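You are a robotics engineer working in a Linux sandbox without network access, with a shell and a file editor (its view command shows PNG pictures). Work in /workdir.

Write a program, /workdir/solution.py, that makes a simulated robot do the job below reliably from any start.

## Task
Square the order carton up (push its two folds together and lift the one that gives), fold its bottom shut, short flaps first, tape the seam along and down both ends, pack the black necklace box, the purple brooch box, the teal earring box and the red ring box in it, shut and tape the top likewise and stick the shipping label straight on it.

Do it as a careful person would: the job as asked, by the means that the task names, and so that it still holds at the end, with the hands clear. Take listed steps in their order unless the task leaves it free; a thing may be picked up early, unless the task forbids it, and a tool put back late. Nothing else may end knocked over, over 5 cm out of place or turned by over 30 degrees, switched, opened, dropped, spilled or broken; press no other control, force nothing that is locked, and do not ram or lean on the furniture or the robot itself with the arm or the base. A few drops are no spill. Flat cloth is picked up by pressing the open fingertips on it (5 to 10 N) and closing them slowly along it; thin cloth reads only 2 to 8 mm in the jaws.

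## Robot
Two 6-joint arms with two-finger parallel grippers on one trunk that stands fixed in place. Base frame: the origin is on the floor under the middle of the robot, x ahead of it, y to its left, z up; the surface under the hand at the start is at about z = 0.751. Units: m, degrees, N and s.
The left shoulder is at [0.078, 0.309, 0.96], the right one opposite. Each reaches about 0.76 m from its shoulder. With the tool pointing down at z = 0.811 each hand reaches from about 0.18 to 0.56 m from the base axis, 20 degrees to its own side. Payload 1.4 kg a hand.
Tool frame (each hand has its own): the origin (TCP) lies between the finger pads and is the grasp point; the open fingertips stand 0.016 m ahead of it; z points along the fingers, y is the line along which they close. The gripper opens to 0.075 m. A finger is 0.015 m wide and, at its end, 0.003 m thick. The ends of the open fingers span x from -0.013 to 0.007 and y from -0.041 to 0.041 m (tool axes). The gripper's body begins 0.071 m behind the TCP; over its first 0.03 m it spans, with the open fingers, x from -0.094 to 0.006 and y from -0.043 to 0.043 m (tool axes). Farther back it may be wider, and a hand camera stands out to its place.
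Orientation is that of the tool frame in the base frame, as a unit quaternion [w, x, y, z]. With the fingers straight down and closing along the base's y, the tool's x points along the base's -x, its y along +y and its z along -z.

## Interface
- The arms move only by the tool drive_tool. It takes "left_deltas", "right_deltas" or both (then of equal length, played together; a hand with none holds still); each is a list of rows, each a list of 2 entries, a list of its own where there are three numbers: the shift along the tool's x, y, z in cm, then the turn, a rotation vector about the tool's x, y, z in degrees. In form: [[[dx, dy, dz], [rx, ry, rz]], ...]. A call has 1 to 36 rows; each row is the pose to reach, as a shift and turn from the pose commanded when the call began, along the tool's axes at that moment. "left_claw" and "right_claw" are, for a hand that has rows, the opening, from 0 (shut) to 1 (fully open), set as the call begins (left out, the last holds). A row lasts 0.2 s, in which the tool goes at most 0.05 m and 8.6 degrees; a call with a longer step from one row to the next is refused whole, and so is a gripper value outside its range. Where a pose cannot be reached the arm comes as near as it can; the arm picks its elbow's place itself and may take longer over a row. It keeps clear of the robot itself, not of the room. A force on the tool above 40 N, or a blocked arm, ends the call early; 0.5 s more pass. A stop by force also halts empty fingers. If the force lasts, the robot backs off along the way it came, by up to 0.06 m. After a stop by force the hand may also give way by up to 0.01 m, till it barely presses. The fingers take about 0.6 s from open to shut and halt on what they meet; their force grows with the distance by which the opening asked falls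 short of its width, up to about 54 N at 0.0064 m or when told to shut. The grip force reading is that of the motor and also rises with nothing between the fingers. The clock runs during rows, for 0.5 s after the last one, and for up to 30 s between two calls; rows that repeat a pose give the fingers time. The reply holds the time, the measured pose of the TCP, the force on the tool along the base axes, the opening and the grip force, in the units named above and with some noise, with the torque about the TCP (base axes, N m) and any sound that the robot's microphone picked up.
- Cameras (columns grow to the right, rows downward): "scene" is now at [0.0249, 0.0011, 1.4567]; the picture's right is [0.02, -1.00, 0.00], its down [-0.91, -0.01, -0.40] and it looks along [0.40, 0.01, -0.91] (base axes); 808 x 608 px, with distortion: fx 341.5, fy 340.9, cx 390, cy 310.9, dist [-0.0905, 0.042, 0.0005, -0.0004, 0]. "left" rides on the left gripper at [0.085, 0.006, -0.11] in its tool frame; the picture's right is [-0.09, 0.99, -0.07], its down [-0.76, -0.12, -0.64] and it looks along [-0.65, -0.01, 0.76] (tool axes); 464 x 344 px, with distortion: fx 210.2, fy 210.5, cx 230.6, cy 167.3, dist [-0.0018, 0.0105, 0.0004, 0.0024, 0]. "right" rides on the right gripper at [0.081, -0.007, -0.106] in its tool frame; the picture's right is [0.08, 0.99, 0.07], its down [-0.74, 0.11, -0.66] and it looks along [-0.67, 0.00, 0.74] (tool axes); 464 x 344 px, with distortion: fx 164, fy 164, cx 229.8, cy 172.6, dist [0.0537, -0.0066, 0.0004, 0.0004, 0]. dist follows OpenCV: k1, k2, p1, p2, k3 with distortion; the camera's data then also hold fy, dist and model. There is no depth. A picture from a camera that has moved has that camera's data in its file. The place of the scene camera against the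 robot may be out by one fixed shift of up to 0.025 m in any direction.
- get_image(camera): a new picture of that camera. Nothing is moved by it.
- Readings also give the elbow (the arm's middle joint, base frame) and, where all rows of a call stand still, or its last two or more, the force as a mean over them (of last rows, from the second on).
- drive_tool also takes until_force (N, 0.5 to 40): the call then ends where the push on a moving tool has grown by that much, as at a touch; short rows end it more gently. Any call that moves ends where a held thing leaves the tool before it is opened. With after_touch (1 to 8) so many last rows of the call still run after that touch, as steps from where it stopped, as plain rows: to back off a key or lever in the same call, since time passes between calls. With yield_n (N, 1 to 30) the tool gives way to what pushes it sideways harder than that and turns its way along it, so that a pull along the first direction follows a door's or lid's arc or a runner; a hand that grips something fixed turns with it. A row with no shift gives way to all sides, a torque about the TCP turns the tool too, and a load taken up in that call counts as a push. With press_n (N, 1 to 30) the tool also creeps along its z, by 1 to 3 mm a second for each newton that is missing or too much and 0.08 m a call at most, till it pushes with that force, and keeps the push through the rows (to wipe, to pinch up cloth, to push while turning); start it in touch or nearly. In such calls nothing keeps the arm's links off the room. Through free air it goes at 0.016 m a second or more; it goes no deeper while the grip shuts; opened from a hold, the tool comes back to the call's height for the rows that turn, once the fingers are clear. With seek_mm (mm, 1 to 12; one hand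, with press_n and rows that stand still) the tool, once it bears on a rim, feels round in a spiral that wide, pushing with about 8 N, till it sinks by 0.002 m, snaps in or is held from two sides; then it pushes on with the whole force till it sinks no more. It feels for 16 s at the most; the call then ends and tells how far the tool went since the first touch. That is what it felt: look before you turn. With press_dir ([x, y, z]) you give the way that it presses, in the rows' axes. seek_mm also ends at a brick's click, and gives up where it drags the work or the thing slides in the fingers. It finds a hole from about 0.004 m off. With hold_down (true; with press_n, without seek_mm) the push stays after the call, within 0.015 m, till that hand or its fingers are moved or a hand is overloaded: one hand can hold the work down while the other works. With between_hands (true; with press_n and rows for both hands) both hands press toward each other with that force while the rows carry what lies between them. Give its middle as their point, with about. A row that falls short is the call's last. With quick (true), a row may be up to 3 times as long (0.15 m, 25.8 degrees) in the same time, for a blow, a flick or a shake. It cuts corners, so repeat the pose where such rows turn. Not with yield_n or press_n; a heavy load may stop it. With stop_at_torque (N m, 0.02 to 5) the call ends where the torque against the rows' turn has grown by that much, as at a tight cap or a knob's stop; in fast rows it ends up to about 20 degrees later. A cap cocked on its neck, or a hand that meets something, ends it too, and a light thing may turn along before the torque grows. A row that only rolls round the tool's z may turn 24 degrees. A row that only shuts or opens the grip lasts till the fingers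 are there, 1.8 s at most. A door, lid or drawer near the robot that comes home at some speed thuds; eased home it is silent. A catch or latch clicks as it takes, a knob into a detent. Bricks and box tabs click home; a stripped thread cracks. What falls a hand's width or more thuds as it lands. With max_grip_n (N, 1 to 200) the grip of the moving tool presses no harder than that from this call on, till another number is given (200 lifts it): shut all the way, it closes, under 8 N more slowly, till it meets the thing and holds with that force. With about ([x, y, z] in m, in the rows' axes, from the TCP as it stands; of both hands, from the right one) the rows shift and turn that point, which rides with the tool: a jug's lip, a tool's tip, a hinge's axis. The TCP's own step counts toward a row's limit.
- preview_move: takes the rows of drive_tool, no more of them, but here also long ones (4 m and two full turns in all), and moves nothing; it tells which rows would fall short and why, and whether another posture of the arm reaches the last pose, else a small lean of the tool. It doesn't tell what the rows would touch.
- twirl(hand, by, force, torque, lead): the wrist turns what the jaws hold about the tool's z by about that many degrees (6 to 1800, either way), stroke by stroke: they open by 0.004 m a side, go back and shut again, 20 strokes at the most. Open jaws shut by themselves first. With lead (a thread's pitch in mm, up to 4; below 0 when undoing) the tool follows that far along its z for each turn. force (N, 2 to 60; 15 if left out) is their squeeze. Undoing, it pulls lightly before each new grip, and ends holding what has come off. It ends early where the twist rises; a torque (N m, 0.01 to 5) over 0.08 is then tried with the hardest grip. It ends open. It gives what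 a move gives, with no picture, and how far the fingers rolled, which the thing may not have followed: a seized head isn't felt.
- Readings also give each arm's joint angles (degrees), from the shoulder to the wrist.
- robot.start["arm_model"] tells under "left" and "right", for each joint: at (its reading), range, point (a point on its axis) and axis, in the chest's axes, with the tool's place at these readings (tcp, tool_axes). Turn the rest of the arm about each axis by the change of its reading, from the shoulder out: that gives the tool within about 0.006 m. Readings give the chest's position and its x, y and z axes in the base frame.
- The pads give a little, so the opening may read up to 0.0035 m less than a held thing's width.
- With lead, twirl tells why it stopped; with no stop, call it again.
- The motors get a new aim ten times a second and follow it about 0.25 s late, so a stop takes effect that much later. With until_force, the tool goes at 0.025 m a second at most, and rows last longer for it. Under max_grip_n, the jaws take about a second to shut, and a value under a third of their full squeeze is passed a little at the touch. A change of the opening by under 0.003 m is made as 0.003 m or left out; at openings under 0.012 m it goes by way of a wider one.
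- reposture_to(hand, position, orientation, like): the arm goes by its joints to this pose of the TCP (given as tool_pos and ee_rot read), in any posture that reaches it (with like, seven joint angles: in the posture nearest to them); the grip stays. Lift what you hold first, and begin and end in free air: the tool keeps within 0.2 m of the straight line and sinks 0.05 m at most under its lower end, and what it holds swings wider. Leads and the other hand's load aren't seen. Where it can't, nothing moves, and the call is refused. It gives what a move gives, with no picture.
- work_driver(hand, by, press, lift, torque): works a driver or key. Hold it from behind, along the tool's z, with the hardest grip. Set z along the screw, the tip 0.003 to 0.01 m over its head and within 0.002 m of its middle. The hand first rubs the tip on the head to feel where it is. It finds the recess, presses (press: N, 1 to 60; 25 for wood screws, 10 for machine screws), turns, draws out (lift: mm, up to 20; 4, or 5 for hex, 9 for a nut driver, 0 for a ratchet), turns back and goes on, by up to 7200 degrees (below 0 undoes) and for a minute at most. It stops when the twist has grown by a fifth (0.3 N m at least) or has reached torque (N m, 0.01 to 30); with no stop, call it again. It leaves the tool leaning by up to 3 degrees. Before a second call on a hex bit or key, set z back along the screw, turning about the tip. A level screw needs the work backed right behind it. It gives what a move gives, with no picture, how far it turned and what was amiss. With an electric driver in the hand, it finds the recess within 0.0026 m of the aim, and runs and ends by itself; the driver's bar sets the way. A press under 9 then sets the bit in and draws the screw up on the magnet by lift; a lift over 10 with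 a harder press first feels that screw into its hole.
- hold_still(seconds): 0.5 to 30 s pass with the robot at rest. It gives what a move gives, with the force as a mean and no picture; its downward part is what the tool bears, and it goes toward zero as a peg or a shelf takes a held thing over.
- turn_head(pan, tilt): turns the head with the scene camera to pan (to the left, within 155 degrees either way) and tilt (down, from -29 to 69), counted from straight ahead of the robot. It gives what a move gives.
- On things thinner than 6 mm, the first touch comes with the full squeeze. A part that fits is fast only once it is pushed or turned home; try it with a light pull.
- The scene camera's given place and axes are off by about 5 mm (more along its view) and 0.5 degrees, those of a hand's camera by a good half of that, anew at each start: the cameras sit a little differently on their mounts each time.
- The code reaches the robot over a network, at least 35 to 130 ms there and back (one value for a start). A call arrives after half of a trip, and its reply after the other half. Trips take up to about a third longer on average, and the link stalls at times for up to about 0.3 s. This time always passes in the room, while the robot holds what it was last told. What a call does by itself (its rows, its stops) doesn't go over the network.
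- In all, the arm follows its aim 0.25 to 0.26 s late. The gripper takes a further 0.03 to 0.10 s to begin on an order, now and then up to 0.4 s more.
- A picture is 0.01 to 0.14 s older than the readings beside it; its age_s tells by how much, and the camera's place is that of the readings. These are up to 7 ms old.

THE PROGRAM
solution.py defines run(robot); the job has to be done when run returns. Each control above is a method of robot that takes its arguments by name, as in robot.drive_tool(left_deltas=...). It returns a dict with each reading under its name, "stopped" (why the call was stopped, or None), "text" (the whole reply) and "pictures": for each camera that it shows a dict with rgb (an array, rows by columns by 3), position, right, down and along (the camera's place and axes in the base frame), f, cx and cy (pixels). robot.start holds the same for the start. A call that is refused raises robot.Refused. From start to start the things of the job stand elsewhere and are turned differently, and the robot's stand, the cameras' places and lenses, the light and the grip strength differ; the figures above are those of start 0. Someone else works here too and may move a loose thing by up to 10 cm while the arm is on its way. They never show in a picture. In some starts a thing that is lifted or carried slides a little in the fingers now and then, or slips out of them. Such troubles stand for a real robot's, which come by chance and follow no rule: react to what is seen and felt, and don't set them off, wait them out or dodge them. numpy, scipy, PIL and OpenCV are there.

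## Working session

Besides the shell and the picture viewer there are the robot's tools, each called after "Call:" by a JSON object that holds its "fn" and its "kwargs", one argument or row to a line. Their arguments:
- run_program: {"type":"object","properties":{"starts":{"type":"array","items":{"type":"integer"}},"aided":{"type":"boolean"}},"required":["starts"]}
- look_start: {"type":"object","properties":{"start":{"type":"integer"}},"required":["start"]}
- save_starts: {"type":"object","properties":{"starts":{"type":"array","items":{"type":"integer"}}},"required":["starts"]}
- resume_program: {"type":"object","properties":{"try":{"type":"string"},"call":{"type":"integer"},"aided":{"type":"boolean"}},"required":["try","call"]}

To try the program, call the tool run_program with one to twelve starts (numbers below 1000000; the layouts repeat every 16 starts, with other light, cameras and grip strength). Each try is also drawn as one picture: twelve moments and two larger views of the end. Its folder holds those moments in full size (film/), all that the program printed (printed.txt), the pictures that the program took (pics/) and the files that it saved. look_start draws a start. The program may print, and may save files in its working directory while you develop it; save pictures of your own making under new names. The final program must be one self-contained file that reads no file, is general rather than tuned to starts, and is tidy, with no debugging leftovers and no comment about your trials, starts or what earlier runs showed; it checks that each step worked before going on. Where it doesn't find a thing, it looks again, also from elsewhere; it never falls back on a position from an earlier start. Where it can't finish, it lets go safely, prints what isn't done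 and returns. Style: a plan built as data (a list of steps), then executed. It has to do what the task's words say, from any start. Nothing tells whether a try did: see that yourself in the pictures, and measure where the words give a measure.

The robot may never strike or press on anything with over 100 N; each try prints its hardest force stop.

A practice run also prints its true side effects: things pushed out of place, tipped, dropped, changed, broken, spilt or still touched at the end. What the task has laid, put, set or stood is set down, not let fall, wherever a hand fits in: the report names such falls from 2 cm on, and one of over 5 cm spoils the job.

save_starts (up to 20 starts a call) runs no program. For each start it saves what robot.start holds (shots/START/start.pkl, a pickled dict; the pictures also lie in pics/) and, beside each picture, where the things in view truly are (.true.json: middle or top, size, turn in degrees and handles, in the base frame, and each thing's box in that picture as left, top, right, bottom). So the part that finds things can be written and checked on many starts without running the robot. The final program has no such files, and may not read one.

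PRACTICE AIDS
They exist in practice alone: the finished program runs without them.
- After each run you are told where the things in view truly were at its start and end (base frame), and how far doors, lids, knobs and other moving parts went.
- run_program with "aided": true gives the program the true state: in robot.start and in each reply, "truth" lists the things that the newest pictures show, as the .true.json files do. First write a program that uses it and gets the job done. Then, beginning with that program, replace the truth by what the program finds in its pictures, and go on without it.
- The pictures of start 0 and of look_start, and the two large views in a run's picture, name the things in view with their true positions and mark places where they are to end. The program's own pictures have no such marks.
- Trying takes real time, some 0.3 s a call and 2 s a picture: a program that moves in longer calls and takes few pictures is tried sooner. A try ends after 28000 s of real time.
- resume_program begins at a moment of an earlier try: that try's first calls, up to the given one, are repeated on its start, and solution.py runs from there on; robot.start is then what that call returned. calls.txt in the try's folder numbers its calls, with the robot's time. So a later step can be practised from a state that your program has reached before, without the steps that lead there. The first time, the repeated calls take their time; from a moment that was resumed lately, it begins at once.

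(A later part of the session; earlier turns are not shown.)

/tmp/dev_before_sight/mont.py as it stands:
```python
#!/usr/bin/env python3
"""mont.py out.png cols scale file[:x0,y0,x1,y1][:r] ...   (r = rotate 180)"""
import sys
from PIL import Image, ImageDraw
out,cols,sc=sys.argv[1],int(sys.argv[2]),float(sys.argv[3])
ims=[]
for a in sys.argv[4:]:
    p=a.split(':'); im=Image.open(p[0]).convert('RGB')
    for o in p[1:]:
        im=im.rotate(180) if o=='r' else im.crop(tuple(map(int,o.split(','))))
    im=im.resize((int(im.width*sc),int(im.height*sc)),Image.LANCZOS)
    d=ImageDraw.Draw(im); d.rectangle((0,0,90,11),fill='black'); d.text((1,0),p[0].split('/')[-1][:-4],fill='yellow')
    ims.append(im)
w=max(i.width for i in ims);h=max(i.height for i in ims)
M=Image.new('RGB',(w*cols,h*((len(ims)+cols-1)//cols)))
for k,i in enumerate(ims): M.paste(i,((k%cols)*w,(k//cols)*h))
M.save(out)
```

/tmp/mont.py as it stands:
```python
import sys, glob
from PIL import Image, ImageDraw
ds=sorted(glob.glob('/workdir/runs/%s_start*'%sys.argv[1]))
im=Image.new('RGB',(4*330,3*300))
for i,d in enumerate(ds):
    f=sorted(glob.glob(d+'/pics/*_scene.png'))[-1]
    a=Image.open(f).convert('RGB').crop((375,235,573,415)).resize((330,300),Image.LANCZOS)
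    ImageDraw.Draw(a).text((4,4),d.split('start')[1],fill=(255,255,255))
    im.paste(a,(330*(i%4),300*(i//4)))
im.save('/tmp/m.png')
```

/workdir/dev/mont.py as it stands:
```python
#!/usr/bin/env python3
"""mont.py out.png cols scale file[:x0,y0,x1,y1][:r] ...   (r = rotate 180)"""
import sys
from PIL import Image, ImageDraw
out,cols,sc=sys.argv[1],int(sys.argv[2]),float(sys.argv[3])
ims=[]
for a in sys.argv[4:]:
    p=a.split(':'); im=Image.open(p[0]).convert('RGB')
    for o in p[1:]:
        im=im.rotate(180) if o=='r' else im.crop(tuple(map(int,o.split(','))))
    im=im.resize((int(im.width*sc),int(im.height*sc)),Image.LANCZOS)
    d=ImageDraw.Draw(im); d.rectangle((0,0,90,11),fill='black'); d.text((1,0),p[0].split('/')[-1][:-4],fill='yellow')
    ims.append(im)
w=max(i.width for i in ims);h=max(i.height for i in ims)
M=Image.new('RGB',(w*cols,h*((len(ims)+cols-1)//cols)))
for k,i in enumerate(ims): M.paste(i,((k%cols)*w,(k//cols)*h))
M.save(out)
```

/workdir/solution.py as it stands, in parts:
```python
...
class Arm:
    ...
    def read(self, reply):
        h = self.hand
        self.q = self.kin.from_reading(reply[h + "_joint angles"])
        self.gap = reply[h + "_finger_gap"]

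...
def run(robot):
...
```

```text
truly, at the start (base frame, m): black necklace box middle [0.454, 0.093, 0.771], turned 178.0 degrees; order carton inside top [0.435, -0.275, 0.832], turned -75.0 degrees; purple brooch box middle [0.391, -0.053, 0.773], turned -123.0 degrees; teal earring box middle [0.516, -0.046, 0.772], turned -81.0 degrees; red ring box middle [0.558, 0.049, 0.777], turned -83.0 degrees; shipping label middle [0.644, -0.043, 0.832], turned -112.0 degrees; order carton left bottom flap middle [0.389, -0.253, 0.764], turned to 0.0 degrees (shut 90.0, open 0.0); order carton front bottom flap middle [0.394, -0.286, 0.758], turned to 0.0 degrees (shut 90.0, open 0.0); order carton left wall middle [0.467, -0.232, 0.764], turned to 2.0 degrees (shut 90.0, open 0.0); order carton back bottom flap middle [0.432, -0.426, 0.767], turned to 0.0 degrees (shut 90.0, open 0.0); order carton back wall middle [0.513, -0.404, 0.767], turned to 178.0 degrees (shut 90.0, open 0.0); order carton left top flap middle [0.545, -0.211, 0.764], turned to 0.0 degrees (shut 90.0, open 0.0); order carton front top flap middle [0.557, -0.242, 0.758], turned to 0.0 degrees (shut 90.0, open 0.0); flower brooch middle [0.652, 0.35, 0.761], turned 176.0 degrees; order carton back top flap middle [0.594, -0.382, 0.767], turned to 0.0 degrees (shut 90.0, open 0.0); bead bracelet middle [0.678, 0.449, 0.763]
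truly, at the end (base frame, m): order carton middle [0.403, -0.269, 0.805], turned 135.0 degrees; red ring box middle [0.491, -0.272, 0.783], turned 135.0 degrees; shipping label middle [0.437, -0.234, 0.854], turned -135.0 degrees; order carton front top flap middle [0.429, -0.243, 0.853], turned to 90.3 degrees (shut 90.0, open 0.0); red tape gun middle [0.521, -0.592, 0.786], turned 24.0 degrees; order carton left top flap middle [0.502, -0.266, 0.85], turned to 90.0 degrees (shut 90.0, open 0.0); order carton left wall middle [0.529, -0.29, 0.805], turned to 87.4 degrees (shut 90.0, open 0.0); order carton front bottom flap middle [0.429, -0.243, 0.758], turned to 90.0 degrees (shut 90.0, open 0.0); order carton right top flap middle [0.405, -0.164, 0.85], turned to 90.0 degrees (shut 90.0, open 0.0); order carton back top flap middle [0.478, -0.186, 0.853], turned to 90.3 degrees (shut 90.0, open 0.0); flower brooch middle [0.652, 0.35, 0.761], turned 176.0 degrees; order carton right wall middle [0.379, -0.139, 0.805], turned to 87.4 degrees (shut 90.0, open 0.0); bead bracelet middle [0.678, 0.449, 0.763]
truly, parts that move: order carton left bottom flap turns from 90 (shut) to 0 (open) degrees: 0 at the start, -1.9 to 165.2 on the way, 89.8 at the end; order carton front bottom flap turns from 90 (shut) to 0 (open) degrees: 0 at the start, -1.3 to 90.4 on the way, 90 at the end; order carton left wall turns from 90 (shut) to 0 (open) degrees: 2 at the start, 2 to 135 on the way, 87.4 at the end; order carton back bottom flap turns from 90 (shut) to 0 (open) degrees: 0 at the start, -6 to 90.3 on the way, 90 at the end; order carton back wall turns from 90 (shut) to 0 (open) degrees: 178 at the start, 45 to 178 on the way, 92.6 at the end; order carton left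 top flap turns from 90 (shut) to 0 (open) degrees: 0 at the start, 0 to 128.6 on the way, 90 at the end; order carton front top flap turns from 90 (shut) to 0 (open) degrees: 0 at the start, -1.3 to 90.3 on the way, 90.3 at the end; order carton back top flap turns from 90 (shut) to 0 (open) degrees: 0 at the start, -3.3 to 90.3 on the way, 90.3 at the end
The order is packed, taped and labelled.

start 8070: the program ran to its end; ended at 922 s after 510 calls; force stops 0; side effects: none; picture: runs/149_start8070/film.png
truly, at the start (base frame, m): order carton middle [0.485, -0.188, 0.757], turned -92.0 degrees; black necklace box middle [0.434, 0.191, 0.77], turned -97.0 degrees; order carton inside top [0.443, -0.186, 0.831], turned -92.0 degrees; purple brooch box middle [0.436, 0.056, 0.772], turned -122.0 degrees; teal earring box middle [0.528, 0.078, 0.771], turned -124.0 degrees; red ring box middle [0.557, 0.179, 0.776], turned -98.0 degrees; shipping label middle [0.682, 0.063, 0.831], turned -100.0 degrees; order carton left bottom flap middle [0.406, -0.152, 0.763], turned to 0.0 degrees (shut 90.0, open 0.0); order carton front bottom flap middle [0.401, -0.185, 0.757], turned to 0.0 degrees (shut 90.0, open 0.0); order carton back bottom flap middle [0.396, -0.33, 0.766], turned to 0.0 degrees (shut 90.0, open 0.0); order carton left wall middle [0.487, -0.155, 0.763], turned to 2.0 degrees (shut 90.0, open 0.0); order carton back wall middle [0.48, -0.333, 0.766], turned to 178.0 degrees (shut 90.0, open 0.0); order carton left top flap middle [0.567, -0.158, 0.763], turned to 0.0 degrees (shut 90.0, open 0.0); order carton front top flap middle [0.57, -0.191, 0.757], turned to 0.0 degrees (shut 90.0, open 0.0); order carton back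 top flap middle [0.564, -0.336, 0.766], turned to 0.0 degrees (shut 90.0, open 0.0); label feeder middle [0.708, 0.059, 0.793], turned -100.0 degrees
truly, at the end (base frame, m): order carton middle [0.401, -0.264, 0.805], turned 134.0 degrees; red ring box middle [0.492, -0.271, 0.782], turned -47.0 degrees; shipping label middle [0.432, -0.232, 0.854], turned -137.0 degrees; order carton front top flap middle [0.427, -0.239, 0.852], turned to 90.3 degrees (shut 90.0, open 0.0); red tape gun middle [0.515, -0.517, 0.785], turned 32.0 degrees; order carton left top flap middle [0.499, -0.262, 0.849], turned to 90.0 degrees (shut 90.0, open 0.0); order carton left wall middle [0.526, -0.288, 0.805], turned to 87.3 degrees (shut 90.0, open 0.0); order carton right top flap middle [0.405, -0.159, 0.849], turned to 90.0 degrees (shut 90.0, open 0.0); order carton back top flap middle [0.477, -0.182, 0.852], turned to 90.3 degrees (shut 90.0, open 0.0); flower brooch middle [0.667, 0.463, 0.76], turned 175.0 degrees; order slip middle [0.663, 0.34, 0.756], turned -87.0 degrees
truly, parts that move: order carton left bottom flap turns from 90 (shut) to 0 (open) degrees: 0 at the start, 0 to 165.3 on the way, 89.8 at the end; order carton front bottom flap turns from 90 (shut) to 0 (open) degrees: 0 at the start, -2.7 to 90.4 on the way, 90.1 at the end; order carton back bottom flap turns from 90 (shut) to 0 (open) degrees: 0 at the start, -8.1 to 90.3 on the way, 90 at the end; order carton left wall turns from 90 (shut) to 0 (open) degrees: 2 at the start, 2 to 135 on the way, 87.3 at the end; order carton back wall turns from 90 (shut) to 0 (open) degrees: 178 at the start, 45 to 178 on the way, 92.7 at the end; order carton left top flap turns from 90 (shut) to 0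 (open) degrees: 0 at the start, 0 to 128.6 on the way, 90 at the end; order carton front top flap turns from 90 (shut) to 0 (open) degrees: 0 at the start, -1.2 to 90.4 on the way, 90.3 at the end; order carton back top flap turns from 90 (shut) to 0 (open) degrees: 0 at the start, -3.6 to 90.3 on the way, 90.3 at the end
Trouble while trying to pack the black necklace box: the black necklace box is not between the fingers.
The order is packed, taped and labelled.

start 8088: the program ran to its end; ended at 926 s after 518 calls; force stops 0; side effects: none; picture: runs/149_start8088/film.png
truly, at the start (base frame, m): black necklace box middle [0.324, 0.234, 0.769], turned 12.0 degrees; order carton inside top [0.322, -0.15, 0.831], turned -109.0 degrees; purple brooch box middle [0.278, 0.08, 0.771], turned -103.0 degrees; teal earring box middle [0.394, 0.107, 0.77], turned -87.0 degrees; red ring box middle [0.402, 0.187, 0.775], turned -79.0 degrees; shipping label middle [0.527, 0.104, 0.83], turned -89.0 degrees; order carton left bottom flap middle [0.297, -0.106, 0.763], turned to 0.0 degrees (shut 90.0, open 0.0); order carton front bottom flap middle [0.283, -0.136, 0.757], turned to 0.0 degrees (shut 90.0, open 0.0); order carton left wall middle [0.373, -0.133, 0.763], turned to 2.0 degrees (shut 90.0, open 0.0); flower brooch middle [0.481, 0.504, 0.76], turned -178.0 degrees; order carton back bottom flap middle [0.235, -0.273, 0.765], turned to 0.0 degrees (shut 90.0, open 0.0); order slip middle [0.487, 0.38, 0.755], turned -99.0 degrees; order carton back wall middle [0.314, -0.3, 0.765], turned to 178.0 degrees (shut 90.0, open 0.0); order carton left top flap middle [0.449, -0.159, 0.763], turned to 0.0 degrees (shut 90.0, open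 0.0); order carton front top flap middle [0.442, -0.191, 0.757], turned to 0.0 degrees (shut 90.0, open 0.0); bead bracelet middle [0.497, 0.604, 0.761]
truly, at the end (base frame, m): order carton middle [0.397, -0.266, 0.804], turned 132.0 degrees; red ring box middle [0.49, -0.276, 0.781], turned 130.0 degrees; shipping label middle [0.43, -0.234, 0.853], turned -138.0 degrees; order slip middle [0.487, 0.38, 0.755], turned -99.0 degrees; flower brooch middle [0.481, 0.504, 0.76], turned -178.0 degrees; red tape gun middle [0.495, -0.469, 0.784], turned 33.0 degrees; order carton front top flap middle [0.425, -0.241, 0.851], turned to 90.3 degrees (shut 90.0, open 0.0); bead bracelet middle [0.497, 0.604, 0.761]; order carton left top flap middle [0.496, -0.267, 0.848], turned to 90.0 degrees (shut 90.0, open 0.0); gift box lid middle [0.611, 0.504, 0.782], turned -175.0 degrees; gift box middle [0.611, 0.504, 0.77], turned -175.0 degrees; order carton left wall middle [0.522, -0.293, 0.804], turned to 87.3 degrees (shut 90.0, open 0.0); hang tag middle [0.616, 0.379, 0.755], turned -83.0 degrees; order carton front bottom flap middle [0.425, -0.241, 0.757], turned to 90.0 degrees (shut 90.0, open 0.0); order carton right top flap middle [0.405, -0.161, 0.848], turned to 90.0 degrees (shut 90.0, open 0.0); order carton back top flap middle [0.476, -0.186, 0.851], turned to 90.3 degrees (shut 90.0, open 0.0)
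truly, parts that move: order carton left bottom flap turns from 90 (shut) to 0 (open) degrees: 0 at the start, -0.4 to 165.2 on the way, 89.7 at the end; order carton front bottom flap turns from 90 (shut) to 0 (open) degrees: 0 at the start, -4.1 to 90.4 on the way, 90 at the end; order carton left wall turns from 90 (shut) to 0 (open) degrees: 2 at the start, 2 to 135 on the way, 87.3 at the end; order carton back bottom flap turns from 90 (shut) to 0 (open) degrees: 0 at the start, -18 to 90.3 on the way, 90 at the end; order carton back wall turns from 90 (shut) to 0 (open) degrees: 178 at the start, 45 to 178 on the way, 92.7 at the end; order carton left top flap turns from 90 (shut) to 0 (open) degrees: 0 at the start, -1.3 to 128.6 on the way, 90 at the end; order carton front top flap turns from 90 (shut) to 0 (open) degrees: 0 at the start, -1.6 to 90.3 on the way, 90.3 at the end; order carton back top flap turns from 90 (shut) to 0 (open) degrees: 0 at the start, -2.9 to 90.3 on the way, 90.3 at the end
The order is packed, taped and labelled.

start 8106: the program ran to its end; ended at 932 s after 514 calls; force stops 0; side effects: none; picture: runs/149_start8106/film.png
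truly, at the start (base frame, m): black necklace box middle [0.4, 0.118, 0.77], turned 75.0 degrees; order carton inside top [0.492, -0.217, 0.832], turned -111.0 degrees; purple brooch box middle [0.342, -0.016, 0.772], turned 149.0 degrees; teal earring box middle [0.52, -0.013, 0.771], turned -88.0 degrees; red ring box middle [0.525, 0.101, 0.776], turned -51.0 degrees; shipping label middle [0.628, -0.027, 0.831], turned -96.0 degrees; order carton back bottom flap middle [0.399, -0.336, 0.766], turned to 0.0 degrees (shut 90.0, open 0.0); order carton front bottom flap middle [0.452, -0.201, 0.758], turned to 0.0 degrees (shut 90.0, open 0.0); order carton right bottom flap middle [0.391, -0.368, 0.76], turned to -0.0 degrees (shut 90.0, open 0.0); order carton left bottom flap middle [0.468, -0.172, 0.764], turned to 0.0 degrees (shut 90.0, open 0.0); order carton back wall middle [0.478, -0.367, 0.766], turned to 178.0 degrees (shut 90.0, open 0.0); order carton left wall middle [0.543, -0.202, 0.764], turned to 2.0 degrees (shut 90.0, open 0.0); order carton back top flap middle [0.556, -0.398, 0.766], turned to 0.0 degrees (shut 90.0, open 0.0); order carton front top flap middle [0.609, -0.263, 0.758], turned to 0.0 degrees (shut 90.0, open 0.0); order carton left top flap middle [0.618, -0.232, 0.764], turned to 0.0 degrees (shut 90.0, open 0.0); label feeder middle [0.654, -0.03, 0.794], turned -96.0 degrees
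truly, at the end (base frame, m): order carton middle [0.402, -0.261, 0.805], turned 132.0 degrees; red ring box middle [0.489, -0.269, 0.782], turned 43.0 degrees; shipping label middle [0.435, -0.228, 0.854], turned -138.0 degrees; red tape gun middle [0.496, -0.563, 0.785], turned -2.0 degrees; order carton front top flap middle [0.429, -0.237, 0.852], turned to 90.3 degrees (shut 90.0, open 0.0); order carton left top flap middle [0.501, -0.262, 0.849], turned to 90.0 degrees (shut 90.0, open 0.0); order carton left wall middle [0.527, -0.288, 0.805], turned to 87.6 degrees (shut 90.0, open 0.0); order carton right top flap middle [0.408, -0.157, 0.849], turned to 90.0 degrees (shut 90.0, open 0.0); flower brooch middle [0.639, 0.374, 0.761], turned 174.0 degrees; order carton back top flap middle [0.48, -0.182, 0.852], turned to 90.3 degrees (shut 90.0, open 0.0); bead bracelet middle [0.67, 0.471, 0.762]; order carton right wall middle [0.382, -0.131, 0.805], turned to 87.6 degrees (shut 90.0, open 0.0); order slip middle [0.635, 0.253, 0.756], turned -50.0 degrees
truly, parts that move: order carton back bottom flap turns from 90 (shut) to 0 (open) degrees: 0 at the start, -6.8 to 90.3 on the way, 90 at the end; order carton front bottom flap turns from 90 (shut) to 0 (open) degrees: 0 at the start, -0.7 to 90.4 on the way, 90.1 at the end; order carton right bottom flap turns from 90 (shut) to 0 (open) degrees: -0 at the start, -0 to 165.4 on the way, 89.7 at the end; order carton left bottom flap turns from 90 (shut) to 0 (open) degrees: 0 at the start, 0 to 165.2 on the way, 89.8 at the end; order carton back wall turns from 90 (shut) to 0 (open) degrees: 178 at the start, 45 to 178 on the way, 92.4 at the end; order carton left wall turns from 90 (shut) to 0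 (open) degrees: 2 at the start, 2 to 135 on the way, 87.6 at the end; order carton back top flap turns from 90 (shut) to 0 (open) degrees: 0 at the start, -3.6 to 90.3 on the way, 90.3 at the end; order carton front top flap turns from 90 (shut) to 0 (open) degrees: 0 at the start, -0.6 to 90.3 on the way, 90.3 at the end
The order is packed, taped and labelled.

start 8123: the program ran to its end; ended at 937 s after 533 calls; force stops 0; side effects: none; picture: runs/149_start8123/film.png
truly, at the start (base frame, m): black necklace box middle [0.503, 0.251, 0.767], turned 124.0 degrees; order carton inside top [0.503, -0.051, 0.829], turned -135.0 degrees; purple brooch box middle [0.437, 0.13, 0.769], turned 19.0 degrees; teal earring box middle [0.532, 0.101, 0.768], turned -110.0 degrees; red ring box middle [0.6, 0.167, 0.773], turned -106.0 degrees; shipping label middle [0.689, 0.094, 0.828], turned -95.0 degrees; order carton back bottom flap middle [0.371, -0.123, 0.763], turned to 0.0 degrees (shut 90.0, open 0.0); order carton right bottom flap middle [0.35, -0.149, 0.757], turned to -0.0 degrees (shut 90.0, open 0.0); order carton back wall middle [0.431, -0.183, 0.763], turned to 178.0 degrees (shut 90.0, open 0.0); order carton front bottom flap middle [0.474, -0.021, 0.755], turned to 0.0 degrees (shut 90.0, open 0.0); order carton left bottom flap middle [0.499, 0.0, 0.761], turned to 0.0 degrees (shut 90.0, open 0.0); order carton back top flap middle [0.49, -0.242, 0.763], turned to 0.0 degrees (shut 90.0, open 0.0); order carton left wall middle [0.556, -0.057, 0.761], turned to 2.0 degrees (shut 90.0, open 0.0); order carton front top flap middle [0.593, -0.14, 0.755], turned to 0.0 degrees (shut 90.0, open 0.0); order carton left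 top flap middle [0.613, -0.115, 0.761], turned to 0.0 degrees (shut 90.0, open 0.0); label feeder middle [0.715, 0.092, 0.791], turned -95.0 degrees
truly, at the end (base frame, m): order carton middle [0.416, -0.271, 0.802], turned 133.0 degrees; red ring box middle [0.5, -0.276, 0.779], turned 44.0 degrees; shipping label middle [0.45, -0.237, 0.851], turned -136.0 degrees; order carton front top flap middle [0.443, -0.246, 0.849], turned to 90.3 degrees (shut 90.0, open 0.0); order carton left top flap middle [0.515, -0.27, 0.846], turned to 90.0 degrees (shut 90.0, open 0.0); red tape gun middle [0.542, -0.44, 0.782], turned 14.0 degrees; order carton left wall middle [0.541, -0.295, 0.802], turned to 87.3 degrees (shut 90.0, open 0.0); order carton right top flap middle [0.421, -0.166, 0.846], turned to 90.0 degrees (shut 90.0, open 0.0); order carton back top flap middle [0.493, -0.19, 0.849], turned to 90.3 degrees (shut 90.0, open 0.0); order carton right wall middle [0.395, -0.141, 0.802], turned to 87.3 degrees (shut 90.0, open 0.0)
truly, parts that move: order carton back bottom flap turns from 90 (shut) to 0 (open) degrees: 0 at the start, -4 to 90.3 on the way, 90 at the end; order carton right bottom flap turns from 90 (shut) to 0 (open) degrees: -0 at the start, -0.8 to 165.5 on the way, 89.7 at the end; order carton back wall turns from 90 (shut) to 0 (open) degrees: 178 at the start, 45 to 178 on the way, 92.7 at the end; order carton front bottom flap turns from 90 (shut) to 0 (open) degrees: 0 at the start, -1.2 to 90.4 on the way, 90 at the end; order carton left bottom flap turns from 90 (shut) to 0 (open) degrees: 0 at the start, 0 to 163.7 on the way, 89.7 at the end; order carton back top flap turns from 90 (shut) to 0 (open) degrees: 0 at the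 start, -2.8 to 90.3 on the way, 90.3 at the end; order carton left wall turns from 90 (shut) to 0 (open) degrees: 2 at the start, 2 to 135 on the way, 87.3 at the end; order carton front top flap turns from 90 (shut) to 0 (open) degrees: 0 at the start, -3.3 to 90.4 on the way, 90.3 at the end
Trouble while trying to pack the purple brooch box: the fingers have not come down beside the purple brooch box.
The order is packed, taped and labelled.

start 8140: the program ran to its end; ended at 883 s after 504 calls; force stops 0; side effects: none; picture: runs/149_start8140/film.png
truly, at the start (base frame, m): black necklace box middle [0.356, 0.255, 0.756], turned -67.0 degrees; order carton inside top [0.46, -0.052, 0.817], turned -98.0 degrees; purple brooch box middle [0.378, 0.132, 0.758], turned -14.0 degrees; teal earring box middle [0.491, 0.148, 0.757], turned -79.0 degrees; red ring box middle [0.484, 0.244, 0.762], turned -101.0 degrees; shipping label middle [0.602, 0.173, 0.817], turned -91.0 degrees; order carton back bottom flap middle [0.4, -0.19, 0.752], turned to 0.0 degrees (shut 90.0, open 0.0); order carton front bottom flap middle [0.419, -0.046, 0.743], turned to 0.0 degrees (shut 90.0, open 0.0); order carton left bottom flap middle [0.426, -0.014, 0.749], turned to 0.0 degrees (shut 90.0, open 0.0); order carton back wall middle [0.483, -0.201, 0.752], turned to 178.0 degrees (shut 90.0, open 0.0); order carton left wall middle [0.506, -0.025, 0.749], turned to 2.0 degrees (shut 90.0, open 0.0); order carton back top flap middle [0.567, -0.212, 0.752], turned to 0.0 degrees (shut 90.0, open 0.0); order carton front top flap middle [0.586, -0.068, 0.743], turned to 0.0 degrees (shut 90.0, open 0.0); order carton left top flap middle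 [0.587, -0.036, 0.749], turned to 0.0 degrees (shut 90.0, open 0.0); label feeder middle [0.628, 0.172, 0.779], turned -91.0 degrees
truly, at the end (base frame, m): order carton middle [0.395, -0.272, 0.791], turned 133.0 degrees; red ring box middle [0.482, -0.281, 0.768], turned 43.0 degrees; shipping label middle [0.434, -0.238, 0.84], turned -136.0 degrees; order carton front top flap middle [0.422, -0.247, 0.838], turned to 90.3 degrees (shut 90.0, open 0.0); order carton left top flap middle [0.494, -0.272, 0.835], turned to 90.0 degrees (shut 90.0, open 0.0); order slip middle [0.56, 0.454, 0.742], turned -145.0 degrees; order carton left wall middle [0.52, -0.298, 0.791], turned to 87.4 degrees (shut 90.0, open 0.0); flower brooch middle [0.552, 0.572, 0.747], turned -175.0 degrees; order carton right top flap middle [0.402, -0.167, 0.835], turned to 90.0 degrees (shut 90.0, open 0.0); order carton back top flap middle [0.473, -0.192, 0.838], turned to 90.3 degrees (shut 90.0, open 0.0); order carton right wall middle [0.376, -0.141, 0.791], turned to 87.4 degrees (shut 90.0, open 0.0); red tape gun middle [0.597, -0.406, 0.771], turned 3.0 degrees; bead bracelet middle [0.564, 0.673, 0.748]
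truly, parts that move: order carton back bottom flap turns from 90 (shut) to 0 (open) degrees: 0 at the start, -6.4 to 90.3 on the way, 90 at the end; order carton front bottom flap turns from 90 (shut) to 0 (open) degrees: 0 at the start, -0.8 to 90.4 on the way, 90 at the end; order carton left bottom flap turns from 90 (shut) to 0 (open) degrees: 0 at the start, -0.6 to 165.4 on the way, 89.8 at the end; order carton back wall turns from 90 (shut) to 0 (open) degrees: 178 at the start, 45 to 178 on the way, 92.6 at the end; order carton left wall turns from 90 (shut) to 0 (open) degrees: 2 at the start, 2 to 135 on the way, 87.4 at the end; order carton back top flap turns from 90 (shut) to 0 (open) degrees: 0 at the start, -2.9 to 90.3 on the way, 90.3 at the end; order carton front top flap turns from 90 (shut) to 0 (open) degrees: 0 at the start, -0.5 to 90.3 on the way, 90.3 at the end; order carton left top flap turns from 90 (shut) to 0 (open) degrees: 0 at the start, -0.2 to 128.6 on the way, 90 at the end
The order is packed, taped and labelled.

start 8157: the program ran to its end; ended at 873 s after 504 calls; force stops 0; side effects: none; picture: runs/149_start8157/film.png
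truly, at the start (base frame, m): order carton middle [0.472, -0.063, 0.75], turned -109.0 degrees; black necklace box middle [0.342, 0.292, 0.762], turned 154.0 degrees; order carton inside top [0.433, -0.049, 0.824], turned -109.0 degrees; purple brooch box middle [0.351, 0.145, 0.764], turned -119.0 degrees; teal earring box middle [0.481, 0.152, 0.763], turned -81.0 degrees; red ring box middle [0.465, 0.256, 0.768], turned -65.0 degrees; shipping label middle [0.593, 0.178, 0.824], turned -82.0 degrees; order carton back bottom flap middle [0.346, -0.173, 0.758], turned to 0.0 degrees (shut 90.0, open 0.0); order carton front bottom flap middle [0.393, -0.036, 0.75], turned to 0.0 degrees (shut 90.0, open 0.0); order carton left bottom flap middle [0.406, -0.006, 0.756], turned to 0.0 degrees (shut 90.0, open 0.0); order carton back wall middle [0.426, -0.2, 0.758], turned to 178.0 degrees (shut 90.0, open 0.0); order carton left wall middle [0.483, -0.032, 0.756], turned to 2.0 degrees (shut 90.0, open 0.0); order carton back top flap middle [0.506, -0.227, 0.758], turned to 0.0 degrees (shut 90.0, open 0.0); label feeder middle [0.619, 0.181, 0.786], turned -82.0 degrees; order carton front top flap middle [0.552, -0.089, 0.75], turned to 0.0 degrees (shut 90.0, open 0.0); order carton left top flap middle [0.559, -0.057, 0.756], turned to 0.0 degrees (shut 90.0, open 0.0)
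truly, at the end (base frame, m): order carton middle [0.402, -0.271, 0.797], turned 134.0 degrees; red ring box middle [0.491, -0.277, 0.775], turned 134.0 degrees; shipping label middle [0.44, -0.239, 0.846], turned -136.0 degrees; order carton front top flap middle [0.428, -0.245, 0.845], turned to 90.3 degrees (shut 90.0, open 0.0); order slip middle [0.563, 0.461, 0.749], turned -134.0 degrees; flower brooch middle [0.538, 0.578, 0.753], turned -173.0 degrees; order carton left top flap middle [0.501, -0.268, 0.841], turned to 90.0 degrees (shut 90.0, open 0.0); order carton left wall middle [0.527, -0.293, 0.797], turned to 87.3 degrees (shut 90.0, open 0.0); order carton right top flap middle [0.405, -0.166, 0.841], turned to 90.0 degrees (shut 90.0, open 0.0); order carton back top flap middle [0.477, -0.189, 0.845], turned to 90.3 degrees (shut 90.0, open 0.0); bead bracelet middle [0.546, 0.68, 0.755]; order carton right wall middle [0.378, -0.141, 0.797], turned to 87.3 degrees (shut 90.0, open 0.0); red tape gun middle [0.605, -0.409, 0.777], turned 11.0 degrees
truly, parts that move: order carton back bottom flap turns from 90 (shut) to 0 (open) degrees: 0 at the start, -7.6 to 90.3 on the way, 90.1 at the end; order carton front bottom flap turns from 90 (shut) to 0 (open) degrees: 0 at the start, -0.9 to 90.4 on the way, 90.1 at the end; order carton left bottom flap turns from 90 (shut) to 0 (open) degrees: 0 at the start, 0 to 164.2 on the way, 89.7 at the end; order carton back wall turns from 90 (shut) to 0 (open) degrees: 178 at the start, 45 to 178 on the way, 92.7 at the end; order carton left wall turns from 90 (shut) to 0 (open) degrees: 2 at the start, 2 to 135 on the way, 87.3 at the end; order carton back top flap turns from 90 (shut) to 0 (open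) degrees: 0 at the start, -3.4 to 90.3 on the way, 90.3 at the end; order carton front top flap turns from 90 (shut) to 0 (open) degrees: 0 at the start, -1.1 to 90.3 on the way, 90.3 at the end; order carton left top flap turns from 90 (shut) to 0 (open) degrees: 0 at the start, -0.2 to 128.5 on the way, 90 at the end
The order is packed, taped and labelled.

start 8174: the program ran to its end; ended at 872 s after 494 calls; force stops 0; side effects: none; picture: runs/149_start8174/film.png
truly, at the start (base frame, m): order carton middle [0.486, -0.214, 0.757], turned -106.0 degrees; black necklace box middle [0.437, 0.129, 0.77], turned 14.0 degrees; order carton inside top [0.446, -0.202, 0.831], turned -106.0 degrees; purple brooch box middle [0.405, 0.022, 0.772], turned -95.0 degrees; teal earring box middle [0.542, 0.036, 0.771], turned -88.0 degrees; red ring box middle [0.607, 0.113, 0.776], turned -99.0 degrees; shipping label middle [0.685, -0.004, 0.831], turned -90.0 degrees; order carton back bottom flap middle [0.366, -0.331, 0.766], turned to 0.0 degrees (shut 90.0, open 0.0); order carton front bottom flap middle [0.405, -0.191, 0.757], turned to 0.0 degrees (shut 90.0, open 0.0); order carton left bottom flap middle [0.417, -0.161, 0.763], turned to 0.0 degrees (shut 90.0, open 0.0); order carton back wall middle [0.447, -0.353, 0.766], turned to 178.0 degrees (shut 90.0, open 0.0); order carton left wall middle [0.495, -0.182, 0.763], turned to 2.0 degrees (shut 90.0, open 0.0); order carton back top flap middle [0.528, -0.376, 0.766], turned to 0.0 degrees (shut 90.0, open 0.0); order carton front top flap middle [0.568, -0.236, 0.757], turned to 0.0 degrees (shut 90.0, open 0.0); order carton left top flap middle [0.573, -0.204, 0.763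], turned to 0.0 degrees (shut 90.0, open 0.0)
truly, at the end (base frame, m): order carton middle [0.412, -0.265, 0.805], turned 133.0 degrees; red ring box middle [0.499, -0.275, 0.782], turned 42.0 degrees; shipping label middle [0.45, -0.235, 0.854], turned -136.0 degrees; order carton front top flap middle [0.439, -0.24, 0.852], turned to 90.3 degrees (shut 90.0, open 0.0); order carton left top flap middle [0.51, -0.265, 0.849], turned to 90.0 degrees (shut 90.0, open 0.0); red tape gun middle [0.539, -0.561, 0.785], turned 0.0 degrees; order carton left wall middle [0.536, -0.291, 0.805], turned to 87.3 degrees (shut 90.0, open 0.0); order carton right top flap middle [0.418, -0.16, 0.849], turned to 90.0 degrees (shut 90.0, open 0.0); order carton back top flap middle [0.489, -0.185, 0.852], turned to 90.3 degrees (shut 90.0, open 0.0); order carton right wall middle [0.392, -0.134, 0.805], turned to 87.3 degrees (shut 90.0, open 0.0)
truly, parts that move: order carton back bottom flap turns from 90 (shut) to 0 (open) degrees: 0 at the start, -8.8 to 90.3 on the way, 90 at the end; order carton front bottom flap turns from 90 (shut) to 0 (open) degrees: 0 at the start, -0.8 to 90.4 on the way, 90.1 at the end; order carton left bottom flap turns from 90 (shut) to 0 (open) degrees: 0 at the start, 0 to 164.8 on the way, 89.8 at the end; order carton back wall turns from 90 (shut) to 0 (open) degrees: 178 at the start, 45 to 178 on the way, 92.7 at the end; order carton left wall turns from 90 (shut) to 0 (open) degrees: 2 at the start, 2 to 135 on the way, 87.3 at the end; order carton back top flap turns from 90 (shut) to 0 (open) degrees: 0 at the start, -1.9 to 90.3 on the way, 90.3 at the end; order carton front top flap turns from 90 (shut) to 0 (open) degrees: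 0 at the start, -1.3 to 90.3 on the way, 90.3 at the end; order carton left top flap turns from 90 (shut) to 0 (open) degrees: 0 at the start, 0 to 128.5 on the way, 90 at the end
The order is packed, taped and labelled.

start 8191: the program ran to its end; ended at 881 s after 514 calls; force stops 0; side effects: none; picture: runs/149_start8191/film.png
truly, at the start (base frame, m): order carton middle [0.456, -0.072, 0.743], turned -88.0 degrees; black necklace box middle [0.349, 0.254, 0.755], turned 80.0 degrees; order carton inside top [0.414, -0.074, 0.817], turned -88.0 degrees; purple brooch box middle [0.334, 0.165, 0.757], turned -141.0 degrees; teal earring box middle [0.449, 0.181, 0.756], turned -123.0 degrees; red ring box middle [0.473, 0.312, 0.761], turned -74.0 degrees; shipping label middle [0.594, 0.181, 0.816], turned -79.0 degrees; order carton left bottom flap middle [0.374, -0.043, 0.749], turned to 0.0 degrees (shut 90.0, open 0.0); order carton front bottom flap middle [0.372, -0.075, 0.743], turned to 0.0 degrees (shut 90.0, open 0.0); order carton left wall middle [0.454, -0.04, 0.749], turned to 2.0 degrees (shut 90.0, open 0.0); order carton back bottom flap middle [0.377, -0.22, 0.751], turned to 0.0 degrees (shut 90.0, open 0.0); order carton back wall middle [0.461, -0.217, 0.751], turned to 178.0 degrees (shut 90.0, open 0.0); order carton left top flap middle [0.535, -0.037, 0.749], turned to 0.0 degrees (shut 90.0, open 0.0); order carton front top flap middle [0.54, -0.069, 0.743], turned to 0.0 degrees (shut 90.0, open 0.0); order carton back top flap middle [0.545, -0.214, 0.751], turned to 0.0 degrees (shut 90.0, open 0.0); label feeder middle [0.62, 0.186, 0.779], turned -79.0 degrees
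truly, at the end (base frame, m): order carton middle [0.379, -0.263, 0.79], turned 133.0 degrees; red ring box middle [0.462, -0.268, 0.767], turned -46.0 degrees; shipping label middle [0.412, -0.229, 0.839], turned -137.0 degrees; order slip middle [0.535, 0.469, 0.741], turned -84.0 degrees; order carton front top flap middle [0.406, -0.238, 0.837], turned to 90.3 degrees (shut 90.0, open 0.0); flower brooch middle [0.518, 0.578, 0.746], turned -174.0 degrees; order carton left top flap middle [0.477, -0.262, 0.834], turned to 90.0 degrees (shut 90.0, open 0.0); order carton left wall middle [0.504, -0.288, 0.79], turned to 87.3 degrees (shut 90.0, open 0.0); order carton right top flap middle [0.384, -0.158, 0.834], turned to 90.0 degrees (shut 90.0, open 0.0); order carton back top flap middle [0.456, -0.182, 0.837], turned to 90.3 degrees (shut 90.0, open 0.0); red tape gun middle [0.56, -0.395, 0.77], turned 45.0 degrees; bead bracelet middle [0.527, 0.679, 0.747]; hang tag middle [0.662, 0.463, 0.741], turned -79.0 degrees; gift box lid middle [0.648, 0.588, 0.768], turned -171.0 degrees
truly, parts that move: order carton left bottom flap turns from 90 (shut) to 0 (open) degrees: 0 at the start, 0 to 165.4 on the way, 89.8 at the end; order carton front bottom flap turns from 90 (shut) to 0 (open) degrees: 0 at the start, -0.8 to 90.3 on the way, 90 at the end; order carton left wall turns from 90 (shut) to 0 (open) degrees: 2 at the start, 2 to 135 on the way, 87.3 at the end; order carton back bottom flap turns from 90 (shut) to 0 (open) degrees: 0 at the start, -9.1 to 90.3 on the way, 90 at the end; order carton back wall turns from 90 (shut) to 0 (open) degrees: 178 at the start, 45 to 178 on the way, 92.7 at the end; order carton left top flap turns from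 90 (shut) to 0 (open) degrees: 0 at the start, -0.7 to 128.6 on the way, 90 at the end; order carton front top flap turns from 90 (shut) to 0 (open) degrees: 0 at the start, -1.1 to 90.3 on the way, 90.3 at the end; order carton back top flap turns from 90 (shut) to 0 (open) degrees: 0 at the start, -3.2 to 90.3 on the way, 90.3 at the end
Trouble while trying to pack the black necklace box: the fingers have not come down beside the black necklace box.
The order is packed, taped and labelled.
```

```bash
cd /workdir && cmp solution.py dev/final_149.txt && cmp solution.py runs/149_start8191/solution.py && echo "solution = the file of run 149"
python3 dev/mont.py /tmp/e1.png 6 1.7 $(for d in runs/149_*; do echo $(ls $d/pics/*scene.png | tail -1):385,195,565,360; done)
python3 - <<'E'
import glob,subprocess
out=[]
for d in sorted(glob.glob('/workdir/runs/149_*')):
    f=sorted(glob.glob(d+'/pics/*.png')); f=[x for x in f if int(x.split('/')[-1][:3])>300]
    out.append(next(x for i,x in enumerate(f) if 'right' in x.split('/')[-1] and all('scene' in y for y in f[i+1:i+9]))+':130,30,370,270')
subprocess.run(['python3','dev/mont.py','/tmp/e2.png','6','1.28']+out)
E
for s in 8070 8123 8191; do echo "== $s"; awk '$1>200 && $1<400' runs/149_start$s/calls.txt | grep -m1 -B8 hold_still | awk '{printf "%s:%s:%s ", $1,$2,$4} END {print ""}'; ls runs/149_start$s/pics | grep png | grep -v scene | awk -F_ '$1>250 && $1<360' | tr '\n' ' '; echo; done
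```

```text
solution = the file of run 149
== 8070
234:423.7:drive_tool 235:423.8:get_image 236:426.5:drive_tool 237:427.9:drive_tool 238:430.9:drive_tool 239:431.7:reposture_to 240:432.6:reposture_to 241:435.3:drive_tool 242:436.4:hold_still 
260_right.png 262_right.png 280_right.png 286_right.png 288_right.png 304_right.png 318_right.png 320_right.png 329_right.png 334_left.png 336_left.png 346_right.png 348_right.png 
== 8123
287:507.9:drive_tool 288:511.6:drive_tool 289:511.7:get_image 290:515.9:drive_tool 291:515.9:get_image 292:517.7:drive_tool 293:517.8:get_image 294:519.4:drive_tool 295:520.5:hold_still 
263_left.png 265_left.png 275_right.png 277_right.png 293_right.png 307_left.png 309_left.png 319_right.png 321_right.png 333_right.png 338_right.png 340_right.png 349_right.png 354_left.png 356_left.png 
== 8191
222:385.9:drive_tool 223:385.9:get_image 224:388.2:get_image 225:390.5:drive_tool 226:390.5:get_image 227:392.4:drive_tool 228:392.4:get_image 229:394.1:drive_tool 230:395.1:hold_still 
253_left.png 255_left.png 267_right.png 272_left.png 274_left.png 284_right.png 286_right.png 302_right.png 307_right.png 309_right.png 318_right.png 332_left.png 334_left.png 344_right.png 346_right.png 359_right.png 
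```

View /tmp/e1.png

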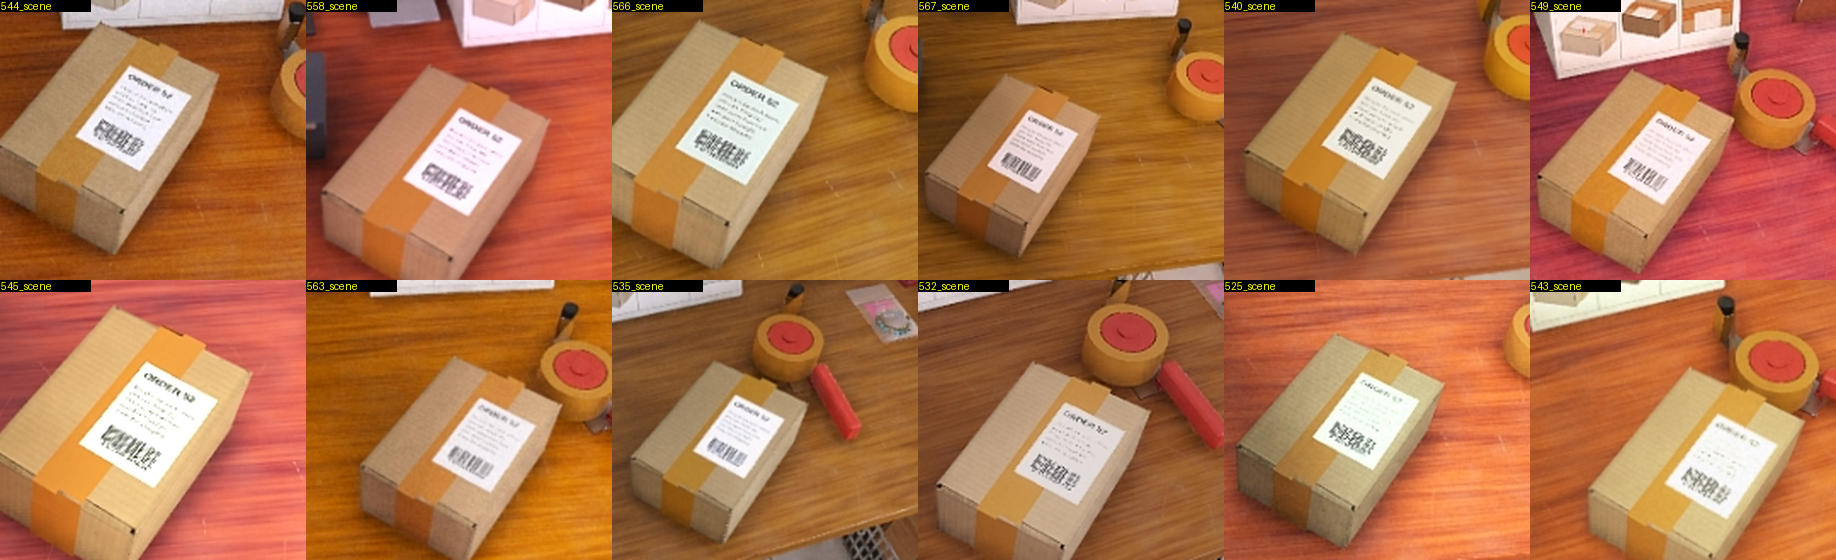

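View /tmp/e2.png

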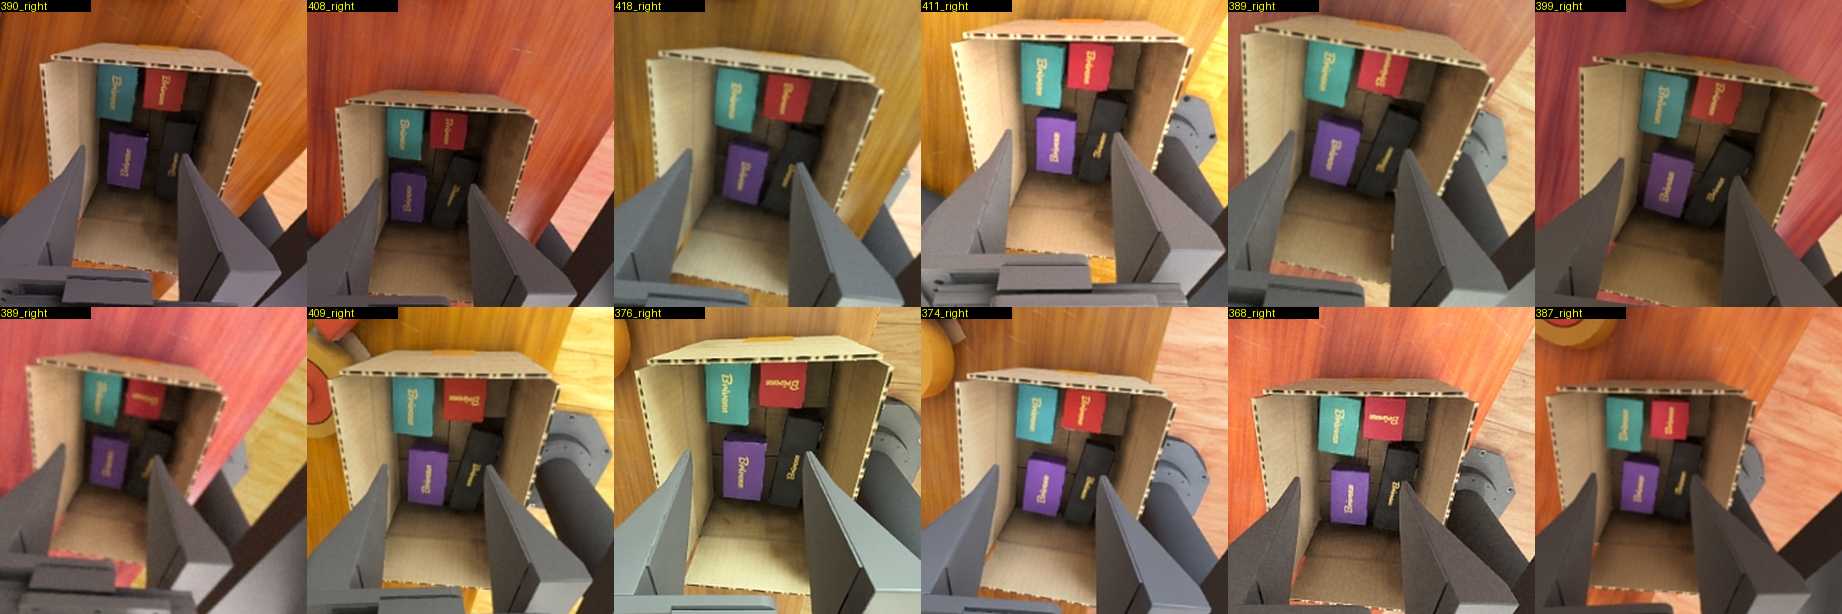

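```bash
cd /workdir && a=runs/149_start8070/pics; python3 dev/mont.py /tmp/e3.png 6 0.62 $a/262_right.png $(ls $a/*scene.png | awk -F'pics/' '$2+0>263' | head -1):170,130,634,474 runs/149_start8123/pics/319_right.png runs/149_start8123/pics/321_right.png runs/149_start8191/pics/253_left.png runs/149_start8191/pics/255_left.png; grep -nE "open\(|pickle|truth|^import|^from|print\(" solution.py | cut -c1-130; python3 -c "import ast;ast.parse(open('solution.py').read())" && cmp solution.py runs/149_start8000/solution.py && echo unchanged
```

```text
7:import math
8:from collections import namedtuple
9:from contextlib import suppress
10:from functools import cached_property, partial
11:from itertools import pairwise, product
13:import cv2
14:import numpy as np
15:from scipy.optimize import least_squares
16:from scipy.sparse import csr_matrix
17:from scipy.spatial.distance import cdist
18:from scipy.spatial.transform import Rotation as Rot
2770:            print(f"Trouble while trying to {step.what}: {trouble}.")
2780:            print(f"Given up, because {job.troubles[-1]}. Not done: {'; '.join(later.what for later in PLAN[k:])}.")
2782:    print("The order is packed, taped and labelled.")
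unchanged
```

View /tmp/e3.png

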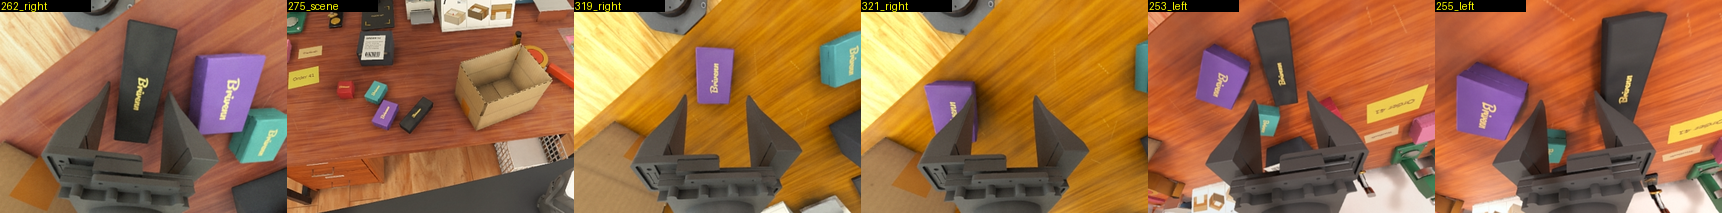

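```bash
cd /workdir && python3 - <<'E'
import glob,subprocess
ends,packs=[],[]
for d in sorted(glob.glob('/workdir/runs/140_*'))[:-1]:
    f=sorted(glob.glob(d+'/pics/*.png')); ends.append([x for x in f if 'scene' in x][-1]+':385,185,565,365'); f=[x for x in f if int(x.split('/')[-1][:3])>330]
    packs.append(next(x for i,x in enumerate(f) if 'right' in x.split('/')[-1] and all('scene' in y for y in f[i+1:i+9]))+':155,50,335,230')
subprocess.run(['python3','dev/mont.py','/tmp/e4.png','11','0.92']+ends+packs)
E
```

```text
(no output)
```

View /tmp/e4.png

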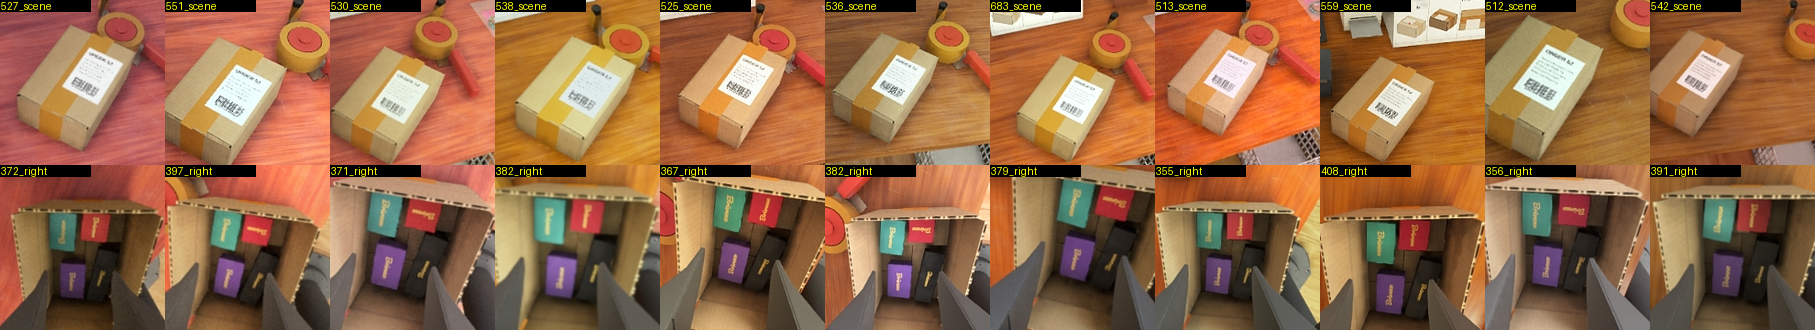

